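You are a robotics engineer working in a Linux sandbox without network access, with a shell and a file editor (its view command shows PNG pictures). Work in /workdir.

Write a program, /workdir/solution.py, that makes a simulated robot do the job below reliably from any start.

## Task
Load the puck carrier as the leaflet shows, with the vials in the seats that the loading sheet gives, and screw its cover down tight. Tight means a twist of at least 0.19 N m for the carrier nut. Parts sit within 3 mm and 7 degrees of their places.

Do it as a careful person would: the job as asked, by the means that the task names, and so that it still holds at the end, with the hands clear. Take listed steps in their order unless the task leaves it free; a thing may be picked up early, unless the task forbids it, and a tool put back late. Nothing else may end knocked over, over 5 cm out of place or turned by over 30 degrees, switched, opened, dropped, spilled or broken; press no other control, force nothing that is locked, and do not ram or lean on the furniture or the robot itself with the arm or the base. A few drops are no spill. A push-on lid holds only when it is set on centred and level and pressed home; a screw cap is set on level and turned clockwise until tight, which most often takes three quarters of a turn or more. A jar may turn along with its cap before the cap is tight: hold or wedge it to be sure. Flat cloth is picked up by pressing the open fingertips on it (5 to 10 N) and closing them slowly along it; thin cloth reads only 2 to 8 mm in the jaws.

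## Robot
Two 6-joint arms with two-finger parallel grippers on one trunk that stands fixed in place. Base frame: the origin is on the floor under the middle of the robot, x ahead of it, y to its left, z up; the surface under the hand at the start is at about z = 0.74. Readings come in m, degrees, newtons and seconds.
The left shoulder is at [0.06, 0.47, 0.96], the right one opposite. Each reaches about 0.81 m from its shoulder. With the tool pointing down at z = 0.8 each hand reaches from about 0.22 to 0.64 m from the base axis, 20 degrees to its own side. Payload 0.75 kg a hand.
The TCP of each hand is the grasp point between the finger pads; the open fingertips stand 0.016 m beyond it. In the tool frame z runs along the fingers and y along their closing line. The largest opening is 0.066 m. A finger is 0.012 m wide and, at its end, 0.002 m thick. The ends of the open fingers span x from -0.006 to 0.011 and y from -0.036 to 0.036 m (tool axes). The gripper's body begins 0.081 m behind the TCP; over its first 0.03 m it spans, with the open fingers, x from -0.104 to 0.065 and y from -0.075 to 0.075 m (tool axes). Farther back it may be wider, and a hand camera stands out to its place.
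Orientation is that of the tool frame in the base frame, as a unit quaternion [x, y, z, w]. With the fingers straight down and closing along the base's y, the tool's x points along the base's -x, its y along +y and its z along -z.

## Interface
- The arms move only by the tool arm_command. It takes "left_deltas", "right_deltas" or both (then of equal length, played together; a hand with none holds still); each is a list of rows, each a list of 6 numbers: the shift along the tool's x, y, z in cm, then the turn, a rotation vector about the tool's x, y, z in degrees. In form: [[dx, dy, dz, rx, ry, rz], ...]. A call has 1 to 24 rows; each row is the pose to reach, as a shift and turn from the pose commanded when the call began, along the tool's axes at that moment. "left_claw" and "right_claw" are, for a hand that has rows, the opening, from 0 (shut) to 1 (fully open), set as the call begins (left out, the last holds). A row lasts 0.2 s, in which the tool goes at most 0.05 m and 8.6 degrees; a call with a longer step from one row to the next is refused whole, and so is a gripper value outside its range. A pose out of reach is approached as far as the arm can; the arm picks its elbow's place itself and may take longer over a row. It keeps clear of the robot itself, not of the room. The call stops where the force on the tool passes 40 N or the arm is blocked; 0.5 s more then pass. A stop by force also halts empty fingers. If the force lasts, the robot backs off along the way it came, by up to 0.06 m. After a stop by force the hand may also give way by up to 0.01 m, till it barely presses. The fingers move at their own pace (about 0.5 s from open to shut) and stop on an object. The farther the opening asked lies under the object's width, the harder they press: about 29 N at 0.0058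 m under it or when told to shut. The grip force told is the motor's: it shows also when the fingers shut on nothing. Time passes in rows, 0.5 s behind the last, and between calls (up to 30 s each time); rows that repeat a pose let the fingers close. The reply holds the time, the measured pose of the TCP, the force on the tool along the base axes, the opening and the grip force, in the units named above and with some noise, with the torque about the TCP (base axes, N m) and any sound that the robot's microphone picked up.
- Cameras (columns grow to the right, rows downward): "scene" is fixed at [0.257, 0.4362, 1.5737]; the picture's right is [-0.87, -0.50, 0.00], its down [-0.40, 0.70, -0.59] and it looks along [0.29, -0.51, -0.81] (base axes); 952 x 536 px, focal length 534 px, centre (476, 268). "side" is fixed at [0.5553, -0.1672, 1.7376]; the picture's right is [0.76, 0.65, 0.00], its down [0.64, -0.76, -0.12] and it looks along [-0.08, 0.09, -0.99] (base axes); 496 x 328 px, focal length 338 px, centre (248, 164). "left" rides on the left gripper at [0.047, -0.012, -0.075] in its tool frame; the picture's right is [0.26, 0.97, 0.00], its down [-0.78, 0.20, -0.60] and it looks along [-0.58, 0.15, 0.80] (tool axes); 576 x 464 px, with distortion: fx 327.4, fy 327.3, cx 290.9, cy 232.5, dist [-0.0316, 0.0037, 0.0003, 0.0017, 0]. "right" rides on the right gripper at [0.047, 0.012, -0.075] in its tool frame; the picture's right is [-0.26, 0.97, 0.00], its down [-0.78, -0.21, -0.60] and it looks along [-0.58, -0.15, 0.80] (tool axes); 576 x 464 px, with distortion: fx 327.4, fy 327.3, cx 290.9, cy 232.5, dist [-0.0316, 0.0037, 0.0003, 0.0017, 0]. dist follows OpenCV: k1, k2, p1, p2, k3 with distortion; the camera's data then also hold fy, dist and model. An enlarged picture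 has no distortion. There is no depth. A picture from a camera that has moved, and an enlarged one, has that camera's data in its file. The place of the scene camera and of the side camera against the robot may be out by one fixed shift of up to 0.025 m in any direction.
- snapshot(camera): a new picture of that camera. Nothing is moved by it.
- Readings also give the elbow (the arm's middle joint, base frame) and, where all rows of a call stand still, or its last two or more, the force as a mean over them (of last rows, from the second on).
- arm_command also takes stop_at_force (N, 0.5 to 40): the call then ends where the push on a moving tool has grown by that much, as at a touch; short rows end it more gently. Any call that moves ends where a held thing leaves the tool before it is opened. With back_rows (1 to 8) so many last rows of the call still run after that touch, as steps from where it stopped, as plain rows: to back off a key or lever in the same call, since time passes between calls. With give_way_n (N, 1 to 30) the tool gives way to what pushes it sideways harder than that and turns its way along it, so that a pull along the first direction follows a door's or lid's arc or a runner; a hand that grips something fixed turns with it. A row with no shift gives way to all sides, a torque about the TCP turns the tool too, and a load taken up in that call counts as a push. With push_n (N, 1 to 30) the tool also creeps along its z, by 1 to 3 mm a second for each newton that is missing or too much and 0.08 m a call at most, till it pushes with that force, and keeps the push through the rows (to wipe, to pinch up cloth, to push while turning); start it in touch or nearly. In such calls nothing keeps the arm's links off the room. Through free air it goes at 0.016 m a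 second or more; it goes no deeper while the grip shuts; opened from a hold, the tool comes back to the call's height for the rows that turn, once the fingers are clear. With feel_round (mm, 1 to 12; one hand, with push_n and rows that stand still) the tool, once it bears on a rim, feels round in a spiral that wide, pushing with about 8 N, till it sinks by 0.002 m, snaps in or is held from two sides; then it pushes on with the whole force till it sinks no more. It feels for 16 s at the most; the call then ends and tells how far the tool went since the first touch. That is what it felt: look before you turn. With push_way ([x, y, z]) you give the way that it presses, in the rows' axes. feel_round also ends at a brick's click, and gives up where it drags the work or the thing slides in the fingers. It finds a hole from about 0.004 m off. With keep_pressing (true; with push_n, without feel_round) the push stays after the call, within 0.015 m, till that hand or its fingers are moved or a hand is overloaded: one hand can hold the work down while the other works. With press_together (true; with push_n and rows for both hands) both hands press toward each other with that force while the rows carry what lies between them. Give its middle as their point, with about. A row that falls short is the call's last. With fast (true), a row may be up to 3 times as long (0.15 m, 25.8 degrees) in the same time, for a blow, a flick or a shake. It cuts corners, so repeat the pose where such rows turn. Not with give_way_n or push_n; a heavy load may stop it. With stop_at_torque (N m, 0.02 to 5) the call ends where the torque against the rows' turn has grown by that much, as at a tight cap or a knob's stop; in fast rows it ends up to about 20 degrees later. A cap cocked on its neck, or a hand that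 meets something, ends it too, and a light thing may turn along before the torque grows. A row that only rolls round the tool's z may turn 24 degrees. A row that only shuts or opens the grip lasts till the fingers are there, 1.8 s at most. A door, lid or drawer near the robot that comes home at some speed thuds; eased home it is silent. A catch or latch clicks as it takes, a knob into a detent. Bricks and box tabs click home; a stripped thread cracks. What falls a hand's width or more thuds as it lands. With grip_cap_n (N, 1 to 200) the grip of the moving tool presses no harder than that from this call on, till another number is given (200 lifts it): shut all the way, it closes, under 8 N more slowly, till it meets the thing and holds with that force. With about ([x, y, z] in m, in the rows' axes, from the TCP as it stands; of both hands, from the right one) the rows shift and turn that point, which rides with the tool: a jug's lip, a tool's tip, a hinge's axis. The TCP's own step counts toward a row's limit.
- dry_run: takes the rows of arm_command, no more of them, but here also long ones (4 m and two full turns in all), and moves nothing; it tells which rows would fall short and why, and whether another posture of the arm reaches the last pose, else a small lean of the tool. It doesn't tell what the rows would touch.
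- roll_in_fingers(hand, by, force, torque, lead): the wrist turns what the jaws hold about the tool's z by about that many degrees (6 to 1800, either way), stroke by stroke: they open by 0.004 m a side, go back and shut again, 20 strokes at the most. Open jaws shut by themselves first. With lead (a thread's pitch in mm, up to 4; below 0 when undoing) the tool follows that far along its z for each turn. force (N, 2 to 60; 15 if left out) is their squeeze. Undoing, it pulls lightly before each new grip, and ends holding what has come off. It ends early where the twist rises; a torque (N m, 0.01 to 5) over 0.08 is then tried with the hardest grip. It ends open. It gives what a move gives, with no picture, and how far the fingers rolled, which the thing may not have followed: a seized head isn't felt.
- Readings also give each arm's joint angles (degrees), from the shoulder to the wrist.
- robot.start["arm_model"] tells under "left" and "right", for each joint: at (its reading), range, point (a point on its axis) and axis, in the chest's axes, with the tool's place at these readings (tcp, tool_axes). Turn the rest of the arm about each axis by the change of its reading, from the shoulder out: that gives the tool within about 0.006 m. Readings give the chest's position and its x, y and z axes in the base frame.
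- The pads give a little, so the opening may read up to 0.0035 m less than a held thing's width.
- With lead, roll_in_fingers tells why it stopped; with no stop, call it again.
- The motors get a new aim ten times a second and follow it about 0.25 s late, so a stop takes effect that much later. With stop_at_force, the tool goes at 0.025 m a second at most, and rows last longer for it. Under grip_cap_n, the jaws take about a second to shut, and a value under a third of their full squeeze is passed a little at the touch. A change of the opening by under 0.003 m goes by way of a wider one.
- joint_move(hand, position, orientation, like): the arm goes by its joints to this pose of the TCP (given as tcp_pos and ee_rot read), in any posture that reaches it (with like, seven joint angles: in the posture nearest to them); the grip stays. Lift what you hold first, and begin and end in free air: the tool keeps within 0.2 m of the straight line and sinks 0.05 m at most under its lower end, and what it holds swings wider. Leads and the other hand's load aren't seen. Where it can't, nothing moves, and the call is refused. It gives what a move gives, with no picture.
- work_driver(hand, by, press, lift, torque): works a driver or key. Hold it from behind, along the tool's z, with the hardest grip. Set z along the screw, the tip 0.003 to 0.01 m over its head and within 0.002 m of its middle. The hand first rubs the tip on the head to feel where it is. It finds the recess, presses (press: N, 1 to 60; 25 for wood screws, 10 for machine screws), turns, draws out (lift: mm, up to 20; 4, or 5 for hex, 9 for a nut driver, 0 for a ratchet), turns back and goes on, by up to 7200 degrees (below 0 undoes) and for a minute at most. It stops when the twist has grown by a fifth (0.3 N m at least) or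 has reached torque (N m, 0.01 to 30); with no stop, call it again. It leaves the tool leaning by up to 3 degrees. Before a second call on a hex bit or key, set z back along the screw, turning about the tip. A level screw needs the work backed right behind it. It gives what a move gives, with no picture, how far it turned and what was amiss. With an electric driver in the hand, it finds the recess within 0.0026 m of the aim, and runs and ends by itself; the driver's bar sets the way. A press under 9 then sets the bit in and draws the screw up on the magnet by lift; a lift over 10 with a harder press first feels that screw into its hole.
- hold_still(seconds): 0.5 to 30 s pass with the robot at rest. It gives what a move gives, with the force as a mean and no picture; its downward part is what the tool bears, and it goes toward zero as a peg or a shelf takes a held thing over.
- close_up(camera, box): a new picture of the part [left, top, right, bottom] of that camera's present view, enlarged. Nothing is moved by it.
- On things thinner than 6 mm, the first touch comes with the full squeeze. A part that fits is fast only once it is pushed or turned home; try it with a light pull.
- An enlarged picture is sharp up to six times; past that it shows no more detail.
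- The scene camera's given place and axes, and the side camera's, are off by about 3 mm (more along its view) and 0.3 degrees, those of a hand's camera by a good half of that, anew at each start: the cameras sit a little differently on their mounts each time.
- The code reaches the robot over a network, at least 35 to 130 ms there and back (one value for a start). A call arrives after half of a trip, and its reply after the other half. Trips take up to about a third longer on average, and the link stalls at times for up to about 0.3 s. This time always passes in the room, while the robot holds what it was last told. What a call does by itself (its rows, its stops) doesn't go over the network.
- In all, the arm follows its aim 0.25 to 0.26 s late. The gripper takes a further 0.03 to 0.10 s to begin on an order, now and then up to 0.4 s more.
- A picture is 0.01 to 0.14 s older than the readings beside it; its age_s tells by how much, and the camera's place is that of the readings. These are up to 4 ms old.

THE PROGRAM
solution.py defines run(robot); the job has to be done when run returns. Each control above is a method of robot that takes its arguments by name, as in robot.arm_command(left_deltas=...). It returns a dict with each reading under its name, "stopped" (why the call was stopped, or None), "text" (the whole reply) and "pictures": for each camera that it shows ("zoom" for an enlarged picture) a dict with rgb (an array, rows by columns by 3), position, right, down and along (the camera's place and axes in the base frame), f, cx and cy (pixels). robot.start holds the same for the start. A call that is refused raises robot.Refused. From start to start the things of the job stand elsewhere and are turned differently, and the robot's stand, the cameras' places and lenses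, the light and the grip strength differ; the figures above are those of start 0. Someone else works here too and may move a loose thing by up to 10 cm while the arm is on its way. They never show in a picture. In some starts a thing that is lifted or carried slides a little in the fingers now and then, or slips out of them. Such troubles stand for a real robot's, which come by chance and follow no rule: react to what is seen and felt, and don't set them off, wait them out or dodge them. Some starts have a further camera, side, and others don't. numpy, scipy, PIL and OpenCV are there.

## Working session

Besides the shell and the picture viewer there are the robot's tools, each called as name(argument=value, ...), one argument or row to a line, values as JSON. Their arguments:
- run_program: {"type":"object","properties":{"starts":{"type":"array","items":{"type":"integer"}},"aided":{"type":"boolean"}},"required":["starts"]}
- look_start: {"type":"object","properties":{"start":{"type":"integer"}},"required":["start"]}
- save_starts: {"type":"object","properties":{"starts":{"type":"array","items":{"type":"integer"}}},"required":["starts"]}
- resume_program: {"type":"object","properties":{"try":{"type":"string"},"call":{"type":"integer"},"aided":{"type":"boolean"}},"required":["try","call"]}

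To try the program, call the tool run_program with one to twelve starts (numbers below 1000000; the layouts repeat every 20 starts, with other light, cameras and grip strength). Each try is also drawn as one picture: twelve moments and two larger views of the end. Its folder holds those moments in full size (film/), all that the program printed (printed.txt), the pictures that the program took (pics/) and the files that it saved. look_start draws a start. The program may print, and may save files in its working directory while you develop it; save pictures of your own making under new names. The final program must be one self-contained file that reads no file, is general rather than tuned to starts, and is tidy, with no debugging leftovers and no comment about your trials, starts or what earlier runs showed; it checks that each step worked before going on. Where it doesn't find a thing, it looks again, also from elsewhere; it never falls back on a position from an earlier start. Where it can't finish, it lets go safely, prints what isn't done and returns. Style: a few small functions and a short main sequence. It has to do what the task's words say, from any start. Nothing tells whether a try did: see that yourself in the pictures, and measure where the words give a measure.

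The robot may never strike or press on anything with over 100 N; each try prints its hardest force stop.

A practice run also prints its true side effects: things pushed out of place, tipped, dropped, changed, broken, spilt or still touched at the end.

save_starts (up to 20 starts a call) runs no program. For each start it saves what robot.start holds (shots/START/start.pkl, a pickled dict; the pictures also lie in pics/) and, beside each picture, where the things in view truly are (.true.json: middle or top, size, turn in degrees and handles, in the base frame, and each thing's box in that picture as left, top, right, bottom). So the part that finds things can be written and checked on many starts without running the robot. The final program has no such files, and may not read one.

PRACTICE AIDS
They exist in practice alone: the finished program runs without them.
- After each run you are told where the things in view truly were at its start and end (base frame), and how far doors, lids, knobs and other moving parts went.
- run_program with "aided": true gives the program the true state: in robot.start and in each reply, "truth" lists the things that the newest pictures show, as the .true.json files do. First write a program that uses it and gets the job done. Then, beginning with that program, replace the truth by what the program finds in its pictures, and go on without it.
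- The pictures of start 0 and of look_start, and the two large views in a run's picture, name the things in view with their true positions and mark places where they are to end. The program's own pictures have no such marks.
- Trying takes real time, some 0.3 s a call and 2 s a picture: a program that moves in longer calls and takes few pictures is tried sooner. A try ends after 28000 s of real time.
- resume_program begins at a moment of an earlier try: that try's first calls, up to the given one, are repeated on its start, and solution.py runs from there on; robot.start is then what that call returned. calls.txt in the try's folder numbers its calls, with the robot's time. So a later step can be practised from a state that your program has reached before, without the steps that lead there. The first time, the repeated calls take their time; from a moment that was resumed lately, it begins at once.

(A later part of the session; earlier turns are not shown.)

run_program(
  starts=[7,10,12,16,19,20,21,23],
)

```text
start 7: the program ran to its end; ended at 1023 s after 815 calls; force stops 0; side effects: none; picture: runs/018_start7/film.png
truly, at the start (base frame, m): puck carrier middle [0.54, -0.052, 0.779], turned -81.0 degrees; orange vial puck middle [0.467, 0.149, 0.763], turned 85.0 degrees; teal vial puck middle [0.464, 0.27, 0.763], turned -83.0 degrees; red sample vial middle [0.592, -0.294, 0.763], turned 88.0 degrees; yellow sample vial middle [0.545, -0.216, 0.763], turned 88.0 degrees; blue sample vial middle [0.54, -0.368, 0.763], turned 88.0 degrees; green sample vial middle [0.595, -0.218, 0.763], turned 88.0 degrees; black sample vial middle [0.542, -0.292, 0.763], turned 88.0 degrees; green sample vial middle [0.541, -0.33, 0.763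], turned 88.0 degrees; blue sample vial middle [0.59, -0.37, 0.763], turned 88.0 degrees; red sample vial middle [0.544, -0.254, 0.763], turned 88.0 degrees; yellow sample vial middle [0.591, -0.332, 0.763], turned 88.0 degrees; carrier cover middle [0.594, 0.213, 0.763], turned -89.0 degrees; carrier nut middle [0.521, 0.211, 0.76], turned 91.0 degrees; puck board middle [0.526, 0.211, 0.75], turned -89.0 degrees; vial board middle [0.508, -0.291, 0.746], turned -92.0 degrees
truly, at the end (base frame, m): puck carrier middle [0.313, 0.025, 0.779], turned -87.0 degrees; orange vial puck middle [0.311, 0.07, 0.763], turned 94.0 degrees; teal vial puck middle [0.316, -0.019, 0.763], turned -85.0 degrees; red sample vial middle [0.312, 0.049, 0.778], turned 165.0 degrees; yellow sample vial middle [0.296, -0.014, 0.778], turned 119.0 degrees; blue sample vial middle [0.335, -0.011, 0.778], turned 136.0 degrees; green sample vial middle [0.321, 0.088, 0.778], turned 167.0 degrees; black sample vial middle [0.331, 0.066, 0.778], turned 105.0 degrees; green sample vial middle [0.314, 0.002, 0.778], turned 126.0 degrees; blue sample vial middle [0.297, 0.086, 0.778], turned 145.0 degrees; red sample vial middle [0.305, -0.037, 0.778], turned -176.0 degrees; yellow sample vial middle [0.291, 0.062, 0.778], turned 128.0 degrees; carrier cover middle [0.313, 0.026, 0.803], turned -87.0 degrees; carrier nut middle [0.313, 0.025, 0.815], turned -4.0 degrees; vial board middle [0.507, -0.291, 0.746], turned -92.0 degrees; puck board middle [0.526, 0.211, 0.75], turned -89.0 degrees
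Trouble: the orange puck does not sit in its place.
The carrier is loaded and its nut is tight.

start 10: the program ran to its end; ended at 124 s after 81 calls; force stops 0; side effects: none; picture: runs/018_start10/film.png
truly, at the start (base frame, m): puck carrier middle [0.539, -0.032, 0.779], turned -65.0 degrees; orange vial puck middle [0.479, 0.158, 0.763], turned 84.0 degrees; teal vial puck middle [0.48, 0.278, 0.763], turned -84.0 degrees; red sample vial middle [0.624, -0.293, 0.763], turned 95.0 degrees; yellow sample vial middle [0.568, -0.222, 0.763], turned 95.0 degrees; blue sample vial middle [0.582, -0.373, 0.763], turned 95.0 degrees; green sample vial middle [0.617, -0.217, 0.763], turned 95.0 degrees; black sample vial middle [0.575, -0.297, 0.763], turned 95.0 degrees; green sample vial middle [0.578, -0.335, 0.763], turned 95.0 degrees; blue sample vial middle [0.631, -0.368, 0.763], turned 95.0 degrees; red sample vial middle [0.571, -0.259, 0.763], turned 95.0 degrees; yellow sample vial middle [0.628, -0.331, 0.763], turned 95.0 degrees; carrier cover middle [0.608, 0.218, 0.763], turned -90.0 degrees; carrier nut middle [0.535, 0.218, 0.76], turned 90.0 degrees; vial board middle [0.54, -0.3, 0.746], turned -85.0 degrees; purple sample vial middle [0.621, -0.255, 0.763], turned 95.0 degrees
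truly, at the end (base frame, m): puck carrier middle [0.539, -0.032, 0.779], turned -65.0 degrees; orange vial puck middle [0.479, 0.158, 0.763], turned 84.0 degrees; teal vial puck middle [0.48, 0.278, 0.763], turned -84.0 degrees; red sample vial middle [0.624, -0.293, 0.763], turned 95.0 degrees; yellow sample vial middle [0.568, -0.222, 0.763], turned 95.0 degrees; blue sample vial middle [0.582, -0.373, 0.763], turned 95.0 degrees; green sample vial middle [0.617, -0.217, 0.763], turned 95.0 degrees; black sample vial middle [0.575, -0.297, 0.763], turned 95.0 degrees; green sample vial middle [0.578, -0.335, 0.763], turned 95.0 degrees; blue sample vial middle [0.631, -0.368, 0.763], turned 95.0 degrees; red sample vial middle [0.571, -0.259, 0.763], turned 95.0 degrees; yellow sample vial middle [0.628, -0.331, 0.763], turned 95.0 degrees; carrier cover middle [0.608, 0.218, 0.763], turned -90.0 degrees; carrier nut middle [0.535, 0.218, 0.76], turned 90.0 degrees; vial board middle [0.54, -0.3, 0.746], turned -85.0 degrees; puck board middle [0.54, 0.218, 0.75], turned -90.0 degrees
Trouble: the right arm does not get where it is sent.
Trouble: the right arm does not get where it is sent.
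Trouble: the right arm does not get where it is sent.
Trouble: the right arm does not get where it is sent.
Trouble: the right arm does not get where it is sent.
Trouble: the right arm does not get where it is sent.
Giving up, since a step fails again and again. Not done: pucks, vials, cover, nut.

start 12: the program ran to its end; ended at 971 s after 771 calls; force stops 0; side effects: none; picture: runs/018_start12/film.png
truly, at the start (base frame, m): puck carrier middle [0.536, -0.019, 0.779], turned -102.0 degrees; orange vial puck middle [0.475, 0.149, 0.763], turned 90.0 degrees; teal vial puck middle [0.463, 0.269, 0.763], turned -78.0 degrees; red sample vial middle [0.625, -0.293, 0.763], turned 85.0 degrees; yellow sample vial middle [0.582, -0.213, 0.763], turned 85.0 degrees; blue sample vial middle [0.569, -0.365, 0.763], turned 85.0 degrees; green sample vial middle [0.631, -0.218, 0.763], turned 85.0 degrees; black sample vial middle [0.575, -0.289, 0.763], turned 85.0 degrees; green sample vial middle [0.572, -0.327, 0.763], turned 85.0 degrees; blue sample vial middle [0.618, -0.369, 0.763], turned 85.0 degrees; red sample vial middle [0.578, -0.251, 0.763], turned 85.0 degrees; yellow sample vial middle [0.622, -0.331, 0.763], turned 85.0 degrees; carrier cover middle [0.597, 0.222, 0.763], turned -84.0 degrees; carrier nut middle [0.524, 0.214, 0.76], turned 96.0 degrees; vial board middle [0.54, -0.286, 0.746], turned -95.0 degrees; purple sample vial middle [0.628, -0.256, 0.763], turned 85.0 degrees
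truly, at the end (base frame, m): puck carrier middle [0.314, 0.015, 0.779], turned -67.0 degrees; orange vial puck middle [0.296, 0.057, 0.763], turned 112.0 degrees; teal vial puck middle [0.331, -0.026, 0.763], turned -67.0 degrees; red sample vial middle [0.304, 0.038, 0.778], turned -179.0 degrees; yellow sample vial middle [0.311, -0.028, 0.778], turned 115.0 degrees; blue sample vial middle [0.347, -0.012, 0.778], turned 134.0 degrees; green sample vial middle [0.301, 0.078, 0.778], turned 178.0 degrees; black sample vial middle [0.317, 0.059, 0.778], turned 129.0 degrees; green sample vial middle [0.323, -0.006, 0.778], turned 140.0 degrees; blue sample vial middle [0.278, 0.068, 0.778], turned 142.0 degrees; red sample vial middle [0.327, -0.046, 0.778], turned 99.0 degrees; yellow sample vial middle [0.28, 0.044, 0.778], turned 138.0 degrees; carrier cover middle [0.314, 0.015, 0.803], turned -67.0 degrees; carrier nut middle [0.314, 0.015, 0.815], turned -4.0 degrees; puck board middle [0.529, 0.215, 0.75], turned -84.0 degrees; vial board middle [0.54, -0.286, 0.746], turned -95.0 degrees
The carrier is loaded and its nut is tight.

start 16: the program ran to its end; ended at 1069 s after 817 calls; force stops 0; side effects: none; picture: runs/018_start16/film.png
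truly, at the start (base frame, m): puck carrier middle [0.544, -0.043, 0.779], turned -84.0 degrees; orange vial puck middle [0.463, 0.16, 0.763], turned 77.0 degrees; teal vial puck middle [0.478, 0.279, 0.763], turned -91.0 degrees; red sample vial middle [0.59, -0.289, 0.763], turned 83.0 degrees; yellow sample vial middle [0.549, -0.207, 0.763], turned 83.0 degrees; blue sample vial middle [0.531, -0.358, 0.763], turned 83.0 degrees; green sample vial middle [0.599, -0.213, 0.763], turned 83.0 degrees; black sample vial middle [0.54, -0.283, 0.763], turned 83.0 degrees; green sample vial middle [0.535, -0.321, 0.763], turned 83.0 degrees; blue sample vial middle [0.581, -0.364, 0.763], turned 83.0 degrees; red sample vial middle [0.545, -0.245, 0.763], turned 83.0 degrees; yellow sample vial middle [0.585, -0.327, 0.763], turned 83.0 degrees; carrier cover middle [0.598, 0.203, 0.763], turned -97.0 degrees; carrier nut middle [0.525, 0.212, 0.76], turned 83.0 degrees; puck board middle [0.53, 0.212, 0.75], turned -97.0 degrees; vial board middle [0.505, -0.279, 0.746], turned -97.0 degrees
truly, at the end (base frame, m): puck carrier middle [0.311, -0.009, 0.779], turned -84.0 degrees; orange vial puck middle [0.307, 0.036, 0.763], turned 95.0 degrees; teal vial puck middle [0.316, -0.053, 0.763], turned -85.0 degrees; red sample vial middle [0.309, 0.015, 0.778], turned 154.0 degrees; yellow sample vial middle [0.295, -0.049, 0.778], turned 115.0 degrees; blue sample vial middle [0.335, -0.045, 0.778], turned 130.0 degrees; green sample vial middle [0.318, 0.054, 0.778], turned 162.0 degrees; black sample vial middle [0.327, 0.031, 0.778], turned 103.0 degrees; green sample vial middle [0.314, -0.032, 0.778], turned 114.0 degrees; blue sample vial middle [0.294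, 0.052, 0.778], turned 136.0 degrees; red sample vial middle [0.305, -0.071, 0.778], turned 76.0 degrees; yellow sample vial middle [0.288, 0.028, 0.778], turned 131.0 degrees; carrier cover middle [0.311, -0.009, 0.803], turned -84.0 degrees; carrier nut middle [0.311, -0.009, 0.815], turned -16.0 degrees; vial board middle [0.505, -0.279, 0.746], turned -97.0 degrees; puck board middle [0.53, 0.212, 0.75], turned -97.0 degrees
Trouble: the blue vial does not go in.
The carrier is loaded and its nut is tight.

start 19: the program ran to its end; ended at 976 s after 761 calls; force stops 0; side effects: none; picture: runs/018_start19/film.png
truly, at the start (base frame, m): puck carrier middle [0.528, -0.015, 0.779], turned -88.0 degrees; orange vial puck middle [0.486, 0.158, 0.763], turned 93.0 degrees; teal vial puck middle [0.468, 0.277, 0.763], turned -75.0 degrees; red sample vial middle [0.595, -0.281, 0.763], turned 79.0 degrees; yellow sample vial middle [0.56, -0.197, 0.763], turned 79.0 degrees; blue sample vial middle [0.531, -0.346, 0.763], turned 79.0 degrees; green sample vial middle [0.609, -0.207, 0.763], turned 79.0 degrees; black sample vial middle [0.546, -0.272, 0.763], turned 79.0 degrees; green sample vial middle [0.539, -0.309, 0.763], turned 79.0 degrees; blue sample vial middle [0.581, -0.356, 0.763], turned 79.0 degrees; red sample vial middle [0.553, -0.234, 0.763], turned 79.0 degrees; yellow sample vial middle [0.588, -0.319, 0.763], turned 79.0 degrees; carrier cover middle [0.603, 0.237, 0.763], turned -81.0 degrees; carrier nut middle [0.531, 0.226, 0.76], turned 99.0 degrees; vial board middle [0.512, -0.265, 0.746], turned -101.0 degrees; purple sample vial middle [0.602, -0.244, 0.763], turned 79.0 degrees
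truly, at the end (base frame, m): puck carrier middle [0.312, -0.003, 0.779], turned -89.0 degrees; orange vial puck middle [0.31, 0.042, 0.763], turned 90.0 degrees; teal vial puck middle [0.312, -0.049, 0.763], turned -89.0 degrees; red sample vial middle [0.31, 0.022, 0.778], turned 149.0 degrees; yellow sample vial middle [0.293, -0.042, 0.778], turned 113.0 degrees; blue sample vial middle [0.332, -0.042, 0.778], turned 117.0 degrees; green sample vial middle [0.323, 0.059, 0.778], turned 148.0 degrees; black sample vial middle [0.33, 0.036, 0.778], turned 87.0 degrees; green sample vial middle [0.312, -0.027, 0.778], turned 110.0 degrees; blue sample vial middle [0.298, 0.059, 0.778], turned 129.0 degrees; red sample vial middle [0.301, -0.066, 0.778], turned 173.0 degrees; yellow sample vial middle [0.29, 0.036, 0.778], turned 116.0 degrees; carrier cover middle [0.311, -0.004, 0.803], turned -89.0 degrees; carrier nut middle [0.312, -0.003, 0.815], turned -7.0 degrees; vial board middle [0.511, -0.265, 0.746], turned -101.0 degrees; puck board middle [0.536, 0.227, 0.75], turned -81.0 degrees
The carrier is loaded and its nut is tight.

start 20: the program ran to its end; ended at 941 s after 736 calls; force stops 0; side effects: none; picture: runs/018_start20/film.png
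truly, at the start (base frame, m): puck carrier middle [0.541, -0.036, 0.779], turned -94.0 degrees; orange vial puck middle [0.48, 0.158, 0.763], turned 89.0 degrees; teal vial puck middle [0.468, 0.278, 0.763], turned -79.0 degrees; red sample vial middle [0.627, -0.267, 0.763], turned 91.0 degrees; yellow sample vial middle [0.575, -0.192, 0.763], turned 91.0 degrees; blue sample vial middle [0.579, -0.344, 0.763], turned 91.0 degrees; green sample vial middle [0.625, -0.191, 0.763], turned 91.0 degrees; black sample vial middle [0.577, -0.268, 0.763], turned 91.0 degrees; green sample vial middle [0.578, -0.306, 0.763], turned 91.0 degrees; blue sample vial middle [0.629, -0.343, 0.763], turned 91.0 degrees; red sample vial middle [0.576, -0.23, 0.763], turned 91.0 degrees; yellow sample vial middle [0.628, -0.305, 0.763], turned 91.0 degrees; carrier cover middle [0.601, 0.23, 0.763], turned -85.0 degrees; carrier nut middle [0.529, 0.223, 0.76], turned 95.0 degrees; puck board middle [0.534, 0.223, 0.75], turned -85.0 degrees; vial board middle [0.542, -0.269, 0.746], turned -89.0 degrees
truly, at the end (base frame, m): puck carrier middle [0.315, 0.011, 0.779], turned -97.0 degrees; orange vial puck middle [0.321, 0.056, 0.763], turned 83.0 degrees; teal vial puck middle [0.31, -0.033, 0.763], turned -97.0 degrees; red sample vial middle [0.318, 0.036, 0.778], turned 156.0 degrees; yellow sample vial middle [0.291, -0.024, 0.778], turned 114.0 degrees; blue sample vial middle [0.33, -0.029, 0.778], turned 140.0 degrees; green sample vial middle [0.335, 0.072, 0.778], turned 158.0 degrees; black sample vial middle [0.339, 0.047, 0.778], turned 102.0 degrees; green sample vial middle [0.312, -0.012, 0.778], turned 113.0 degrees; blue sample vial middle [0.311,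 0.075, 0.778], turned 139.0 degrees; red sample vial middle [0.296, -0.048, 0.778], turned -173.0 degrees; yellow sample vial middle [0.3, 0.053, 0.778], turned 131.0 degrees; carrier cover middle [0.315, 0.011, 0.803], turned -97.0 degrees; carrier nut middle [0.315, 0.011, 0.815], turned -4.0 degrees; puck board middle [0.534, 0.223, 0.75], turned -85.0 degrees; vial board middle [0.542, -0.269, 0.746], turned -89.0 degrees
The carrier is loaded and its nut is tight.

start 21: the program ran to its end; ended at 914 s after 729 calls; force stops 0; side effects: none; picture: runs/018_start21/film.png
truly, at the start (base frame, m): puck carrier middle [0.538, -0.049, 0.779], turned -92.0 degrees; orange vial puck middle [0.475, 0.179, 0.763], turned 92.0 degrees; teal vial puck middle [0.459, 0.298, 0.763], turned -76.0 degrees; red sample vial middle [0.596, -0.269, 0.763], turned 91.0 degrees; yellow sample vial middle [0.545, -0.194, 0.763], turned 91.0 degrees; blue sample vial middle [0.548, -0.346, 0.763], turned 91.0 degrees; green sample vial middle [0.595, -0.193, 0.763], turned 91.0 degrees; black sample vial middle [0.546, -0.27, 0.763], turned 91.0 degrees; green sample vial middle [0.547, -0.308, 0.763], turned 91.0 degrees; blue sample vial middle [0.598, -0.345, 0.763], turned 91.0 degrees; red sample vial middle [0.545, -0.232, 0.763], turned 91.0 degrees; yellow sample vial middle [0.597, -0.307, 0.763], turned 91.0 degrees; carrier cover middle [0.594, 0.255, 0.763], turned -82.0 degrees; carrier nut middle [0.521, 0.245, 0.76], turned 98.0 degrees; vial board middle [0.511, -0.271, 0.746], turned -89.0 degrees; puck board middle [0.526, 0.246, 0.75], turned -82.0 degrees
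truly, at the end (base frame, m): puck carrier middle [0.314, 0.004, 0.779], turned -74.0 degrees; orange vial puck middle [0.3, 0.047, 0.763], turned 103.0 degrees; teal vial puck middle [0.327, -0.039, 0.763], turned -75.0 degrees; red sample vial middle [0.778, -0.614, 0.746], turned 15.0 degrees; yellow sample vial middle [0.306, -0.038, 0.778], turned 121.0 degrees; blue sample vial middle [0.344, -0.028, 0.778], turned 138.0 degrees; green sample vial middle [0.595, -0.193, 0.763], turned 91.0 degrees; black sample vial middle [0.546, -0.27, 0.763], turned 91.0 degrees; green sample vial middle [0.321, -0.019, 0.778], turned 143.0 degrees; blue sample vial middle [0.285, 0.061, 0.778], turned 140.0 degrees; red sample vial middle [0.319, -0.058, 0.778], turned 94.0 degrees; yellow sample vial middle [0.282, 0.036, 0.778], turned 137.0 degrees; carrier cover middle [0.594, 0.255, 0.763], turned -82.0 degrees; carrier nut middle [0.521, 0.245, 0.76], turned 98.0 degrees; vial board middle [0.511, -0.271, 0.746], turned -89.0 degrees; puck board middle [0.526, 0.246, 0.75], turned -82.0 degrees
Trouble: the red vial does not go in.
Trouble: the red vial is not to be seen over its place.
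Trouble: the red vial is not to be seen over its place.
Trouble: the hand does not get to the carrier.
Trouble: the hand does not get to the carrier.
Trouble: the hand does not get to the carrier.
Giving up, since a step fails again and again. Not done: vials, cover, nut.

start 23: the program ran to its end; ended at 981 s after 701 calls; force stops 0; side effects: none; picture: runs/018_start23/film.png
truly, at the start (base frame, m): puck carrier middle [0.528, -0.046, 0.779], turned -99.0 degrees; orange vial puck middle [0.483, 0.165, 0.763], turned 81.0 degrees; teal vial puck middle [0.489, 0.285, 0.763], turned -87.0 degrees; red sample vial middle [0.625, -0.276, 0.763], turned 93.0 degrees; yellow sample vial middle [0.57, -0.203, 0.763], turned 93.0 degrees; blue sample vial middle [0.579, -0.355, 0.763], turned 93.0 degrees; green sample vial middle [0.62, -0.2, 0.763], turned 93.0 degrees; black sample vial middle [0.575, -0.279, 0.763], turned 93.0 degrees; green sample vial middle [0.577, -0.317, 0.763], turned 93.0 degrees; blue sample vial middle [0.629, -0.352, 0.763], turned 93.0 degrees; red sample vial middle [0.572, -0.241, 0.763], turned 93.0 degrees; yellow sample vial middle [0.627, -0.314, 0.763], turned 93.0 degrees; carrier cover middle [0.614, 0.219, 0.763], turned -93.0 degrees; carrier nut middle [0.541, 0.223, 0.76], turned 87.0 degrees; puck board middle [0.546, 0.222, 0.75], turned -93.0 degrees; vial board middle [0.54, -0.281, 0.746], turned -87.0 degrees
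truly, at the end (base frame, m): puck carrier middle [0.314, 0.006, 0.779], turned -82.0 degrees; orange vial puck middle [0.308, 0.05, 0.763], turned 98.0 degrees; teal vial puck middle [0.32, -0.038, 0.763], turned -83.0 degrees; red sample vial middle [0.311, 0.03, 0.778], turned 168.0 degrees; yellow sample vial middle [0.3, -0.035, 0.778], turned 129.0 degrees; blue sample vial middle [0.34, -0.029, 0.778], turned 141.0 degrees; green sample vial middle [0.318, 0.069, 0.778], turned -176.0 degrees; black sample vial middle [0.329, 0.047, 0.778], turned 126.0 degrees; green sample vial middle [0.318, -0.017, 0.778], turned 135.0 degrees; blue sample vial middle [0.294, 0.065, 0.778], turned 148.0 degrees; red sample vial middle [0.311, -0.056, 0.778], turned 88.0 degrees; yellow sample vial middle [0.289, 0.041, 0.778], turned 143.0 degrees; carrier cover middle [0.314, 0.005, 0.803], turned -82.0 degrees; carrier nut middle [0.314, 0.006, 0.815], turned -8.0 degrees; vial board middle [0.54, -0.281, 0.746], turned -87.0 degrees; puck board middle [0.546, 0.222, 0.75], turned -93.0 degrees
The carrier is loaded and its nut is tight.
```

```bash
cd /workdir && wc -l w/src/* && cat w/src/00_head* w/src/10_* w/src/20_*
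```

```text
   15 w/src/00_head.py
   50 w/src/10_geometry.py
  159 w/src/20_things.py
  255 w/src/30_vision.py
  207 w/src/40_hand.py
  121 w/src/50_finding.py
  206 w/src/60_handling.py
  141 w/src/70_job.py
   91 w/src/80_run.py
 1245 total
"""Load the puck carrier: pucks, vials, cover and nut, in the leaflet's order.

Lengths are in millimetres and angles in degrees. Each part is located by fitting its edges to a
picture. The hand that works measures both the part it holds and that part's place with its own
camera, so the errors of its motor readings cancel.
"""
import itertools
from collections import Counter
from contextlib import suppress

import cv2
import numpy as np
from numpy.linalg import inv, norm
from scipy.spatial.transform import Rotation

# ---------------------------------------------------------------- poses

UP = np.array([0.0, 0.0, 1.0])


def turn(axis, degrees):
    return Rotation.from_euler(axis, degrees, degrees=True).as_matrix()


def pose(place=(0, 0, 0), axes=np.eye(3)):
    result = np.eye(4)
    result[:3, :3], result[:3, 3] = axes, place
    return result


def flat(x, y, z, yaw=0.0):
    return pose((x, y, z), turn("z", yaw))


def raised(frame, height):
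    return pose(UP * height) @ frame


def apply(frame, points):
    return np.asarray(points, float) @ frame[:3, :3].T + frame[:3, 3]


def unit(vectors):
    return vectors / (norm(vectors, axis=-1, keepdims=True) + 1e-12)


def wrap(degrees):
    return (degrees + 180) % 360 - 180


def yaw_of(frame):
    return np.degrees(np.arctan2(frame[1, 0], frame[0, 0]))


def tilt_of(frame):
    return np.degrees(np.arccos(np.clip(frame[2, 2], -1, 1)))


def nudge(step):
    """The pose for a shift and a rotation vector in degrees."""
    return pose(step[:3], cv2.Rodrigues(np.radians(np.asarray(step[3:], float)))[0])


def step_of(frame):
    return np.r_[frame[:3, 3], Rotation.from_matrix(frame[:3, :3]).as_rotvec(degrees=True)]


# ---------------------------------------------------------------- the parts' shapes

TABLE = 740.0
WELL_X, PIN_X = 45.0, 75.5
WELL_FLOOR, DECK, POST_TOP, PIN_TOP, STUD_TOP = 10.0, 16.0, 58.0, 70.0, 76.3
PUCK_TOP, SEAT_FLOOR = 22.0, 6.0
VIAL_TOP, COVER_TOP, NUT_TOP, BOARD_TOP = 40.0, 8.0, 16.0, 12.0
SEATS = [apply(flat(0, 0, 0, 36 + 72 * k), (21, 0, 0))[:2] for k in range(5)]
WELLS = {"orange": flat(-WELL_X, 0, WELL_FLOOR, 180), "teal": flat(WELL_X, 0, WELL_FLOOR)}
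DIAGRAMS = [flat(45, -63.5, BOARD_TOP), flat(-45, -63.5, BOARD_TOP, 180)]
SLOTS = [flat(x, y, 3) for y in (35, 85) for x in range(-76, 77, 38)]


def line(start, end, count, facing=UP):
    """Edge samples: each row holds a point, the edge's direction and the side it is seen from."""
    start, end = np.array(start, float), np.array(end, float)
    points = start + (end - start) * (np.arange(count)[:, None] + 0.5) / count
    return np.c_[points, np.tile(np.r_[unit(end - start), facing], (count, 1))]


def arc(centre, radius, count, first=0, last=360, side=0):
    """A level arc that is seen from above or, with side 1 or -1, from its outside or inside."""
    angles = np.radians(first + (last - first) * (np.arange(count) + 0.5) / count)
    out = np.c_[np.cos(angles), np.sin(angles), np.zeros(count)]
    return np.c_[out * radius + centre, np.cross(UP, out), out * side + UP * (not side)]


def rectangle(half_x, half_y, z, corner, side=0):
    """The straight stretches of a rectangle with round corners."""
    edges = []
    for yaw, (out, half) in zip((0, 90, 180, 270), [(half_x, half_y), (half_y, half_x)] * 2):
        stretch = line((out, corner - half, z), (out, half - corner, z), int(half / 2), (side, 0, not side))
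        edges.append(carried(flat(0, 0, 0, yaw), stretch))
    return np.vstack(edges)


def carried(frame, edges):
    return np.c_[apply(frame, edges[:, :3]), edges[:, 3:6] @ frame[:3, :3].T, edges[:, 6:] @ frame[:3, :3].T]


class Thing:
    """A rigid part, with its origin in the middle of its foot.

    Rods and bulk are upright cylinders (x, y, radius, bottom, top) that hide what lies behind
    them; the flanks of rods also count as edges. Spots are points of known colour. Face is the
    height of most edges, faint the contrast at which an edge counts half, and width what the
    fingers span on it.
    """

    def __init__(self, name, edges, face, rods=(), bulk=(), spots=(), faint=0.08, width=None):
        self.name, self.edges, self.face, self.faint, self.width = name, np.vstack(edges), face, faint, width
        self.rods, self.bulk, self.spots = list(rods), list(bulk), list(spots)
        self.radius = norm(self.edges[:, :2], axis=1).max()
        self.round = np.allclose((self.edges[:, :2] * self.edges[:, 3:5]).sum(1), 0)
        self.fading = 0.25  # the share of its spots that may fail to show their colour
        self.parent, self.local, self.children = None, np.eye(4), []

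    @property
    def pose(self):
        return self.parent.pose @ self.local if self.parent else self.local

    @pose.setter
    def pose(self, frame):
        self.local = inv(self.parent.pose) @ frame if self.parent else frame

    def attach(self, parent, local=None):
        """Make it ride on another thing or a hand, or stand by itself if parent is None."""
        frame = self.pose
        if self.parent:
            self.parent.children.remove(self)
        if parent:
            parent.children.append(self)
        self.parent = parent
        self.pose = frame if local is None else parent.pose @ local

    def root(self):
        return self.parent.root() if isinstance(self.parent, Thing) else self

    def family(self):
        return [self] + [member for child in self.children for member in child.family()]


def make_carrier():
    edges = [rectangle(92, 44, DECK, 6), arc((0, 0, POST_TOP), 7, 20), arc((0, 0, STUD_TOP), 1.9, 10)]
    rods = [(0, 0, 7, DECK, POST_TOP), (0, 0, 3, POST_TOP, STUD_TOP - 1)]
    spots = []
    for colour, well in WELLS.items():
        x, pin = well[0, 3], np.sign(well[0, 3]) * PIN_X
        edges += [arc((x, 0, DECK), 35, 60), arc((pin, 0, PIN_TOP), 1.3, 8),
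                  line((x - 20, -37.2, 16.7), (x + 20, -37.2, 16.7), 14),
                  line((x - 20, -44, 2.5), (x + 20, -44, 2.5), 14, (0, -1, 0))]
        for end in (x - 20, x + 20):
            edges += [line((end, -37.2, 16.7), (end, -44, 16.7), 3),
                      line((end, -44, 4), (end, -44, DECK), 4, (0, -1, 0))]
        rods.append((pin, 0, 2.5, DECK, PIN_TOP - 1))
        spots += [((x + along, -41, 16.7), colour) for along in (-14, -7, 0, 7, 14)]
    return Thing("carrier", edges, DECK, rods, spots=spots, width=14)


def make_puck(colour):
    edges = [arc((*seat, PUCK_TOP), 6.25, 24) for seat in SEATS]
    for z, side in ((PUCK_TOP, 0), (0.5, 1)):
        edges += [arc((0, 0, z), 33.3, (last - first) // 4, first, last, side)
                  for first, last in ((6, 59), (121, 239), (301, 354))]
        edges += [line((-16, s * 28.85, z), (16, s * 28.85, z), 14, (0, s * side, not side)) for s in (1, -1)]
    edges += [line((27.2, y, PUCK_TOP), (33, y, PUCK_TOP), 5) for y in (3.3, -3.3)]
    edges.append(line((27.2, -3.3, PUCK_TOP), (27.2, 3.3, PUCK_TOP), 5))
    spots = [((*(-seat * scale), PUCK_TOP), colour) for seat in SEATS for scale in (0.4, 1.1)]
    bulk = [(0, 0, 28.4, 1, PUCK_TOP)] + [(x, y, 19, 1, PUCK_TOP) for x in (-10, 9) for y in (-9, 9)]
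    return Thing(f"{colour} puck", edges, PUCK_TOP, bulk=bulk, spots=spots, width=58)


def make_vial(colour):
    edges = [arc((0, 0, VIAL_TOP - 0.3), 5.8, 24, side=-1), arc((0, 0, 23), 6, 24, side=1),
             arc((0, 0, 0.5), 5.4, 24, side=1)]
    spots = [((x, y, VIAL_TOP), colour) for x, y in ((2, 0), (-1, 2), (-1, -2))]
    rods = [(0, 0, 5.7, 1, 22), (0, 0, 6, 23, 39)]
    return Thing(f"{colour} vial", edges, VIAL_TOP - 8, rods, spots=spots, width=12)


def make_board():
    edges = [rectangle(105, 110, BOARD_TOP, 12), carried(flat(0, -57.5, 0), rectangle(95, 42.5, BOARD_TOP, 0))]
    edges += [arc((*slot[:2, 3], BOARD_TOP), 6.5, 16) for slot in SLOTS]
    for diagram in DIAGRAMS:
        edges += [arc(diagram[:3, 3], radius, 32) for radius in (30.5, 33.5)]
        edges += [arc(apply(diagram, (*seat, 0)), 8, 16) for seat in SEATS]
    return Thing("vial board", edges, BOARD_TOP, bulk=[(*slot[:2, 3], 20, 0, BOARD_TOP) for slot in SLOTS])


def make_cover():
    edges = [rectangle(87, 28, COVER_TOP, 6), rectangle(87, 28, 0, 6, side=1)]
    for x, radius in ((-PIN_X, 3.3), (0, 4), (PIN_X, 3.3)):
        edges += [arc((x, 0, z), radius, 16) for z in (0, COVER_TOP)]
    return Thing("cover", edges, COVER_TOP, faint=0.03, width=56)


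def make_nut():
    edges = [arc((0, 0, NUT_TOP - 0.2), 11.8, 48), arc((0, 0, NUT_TOP), 3.7, 24),
             arc((0, 0, 6.5), 12.2, 40, side=1)]
    return Thing("nut", edges, NUT_TOP, [(0, 0, 12.2, 6.5, NUT_TOP - 1)], faint=0.05, width=25)


def make_fingers(opening):
    corners = [((8.4, 2.9, 15), (14.6, 15.5, -15)), ((8.4, -0.1, 15), (-1, -0.1, 15)),
               ((-1, -0.1, 15), (-18.7, 4.7, -35)), ((2.3, 1.9, -2.5), (-9.4, 5, -35))]
    edges = [line(*[(x, side * (y + opening / 2), z) for x, y, z in ends], 24, -UP)
             for ends in corners for side in (1, -1)]
    return Thing("fingers", edges, 0, faint=0.2)


def finger_gap(points, opening):
    """About how far points, given in the tool's frame, lie outside the fingers."""
    x, out, back = points[..., 0], np.abs(points[..., 1]) - opening / 2, 15.5 - points[..., 2]
    wedge = np.max([-back, back - 85, x - 7.6 - 0.24 * back, -1 - 0.35 * back - x], axis=0)
    knuckle = np.hypot(x - 16, back - 68) - 13
    across = np.maximum(0.1 * back - out, out - np.minimum(1.8 + 0.43 * back, 28))
    return np.maximum(np.minimum(wedge, knuckle), across)
```

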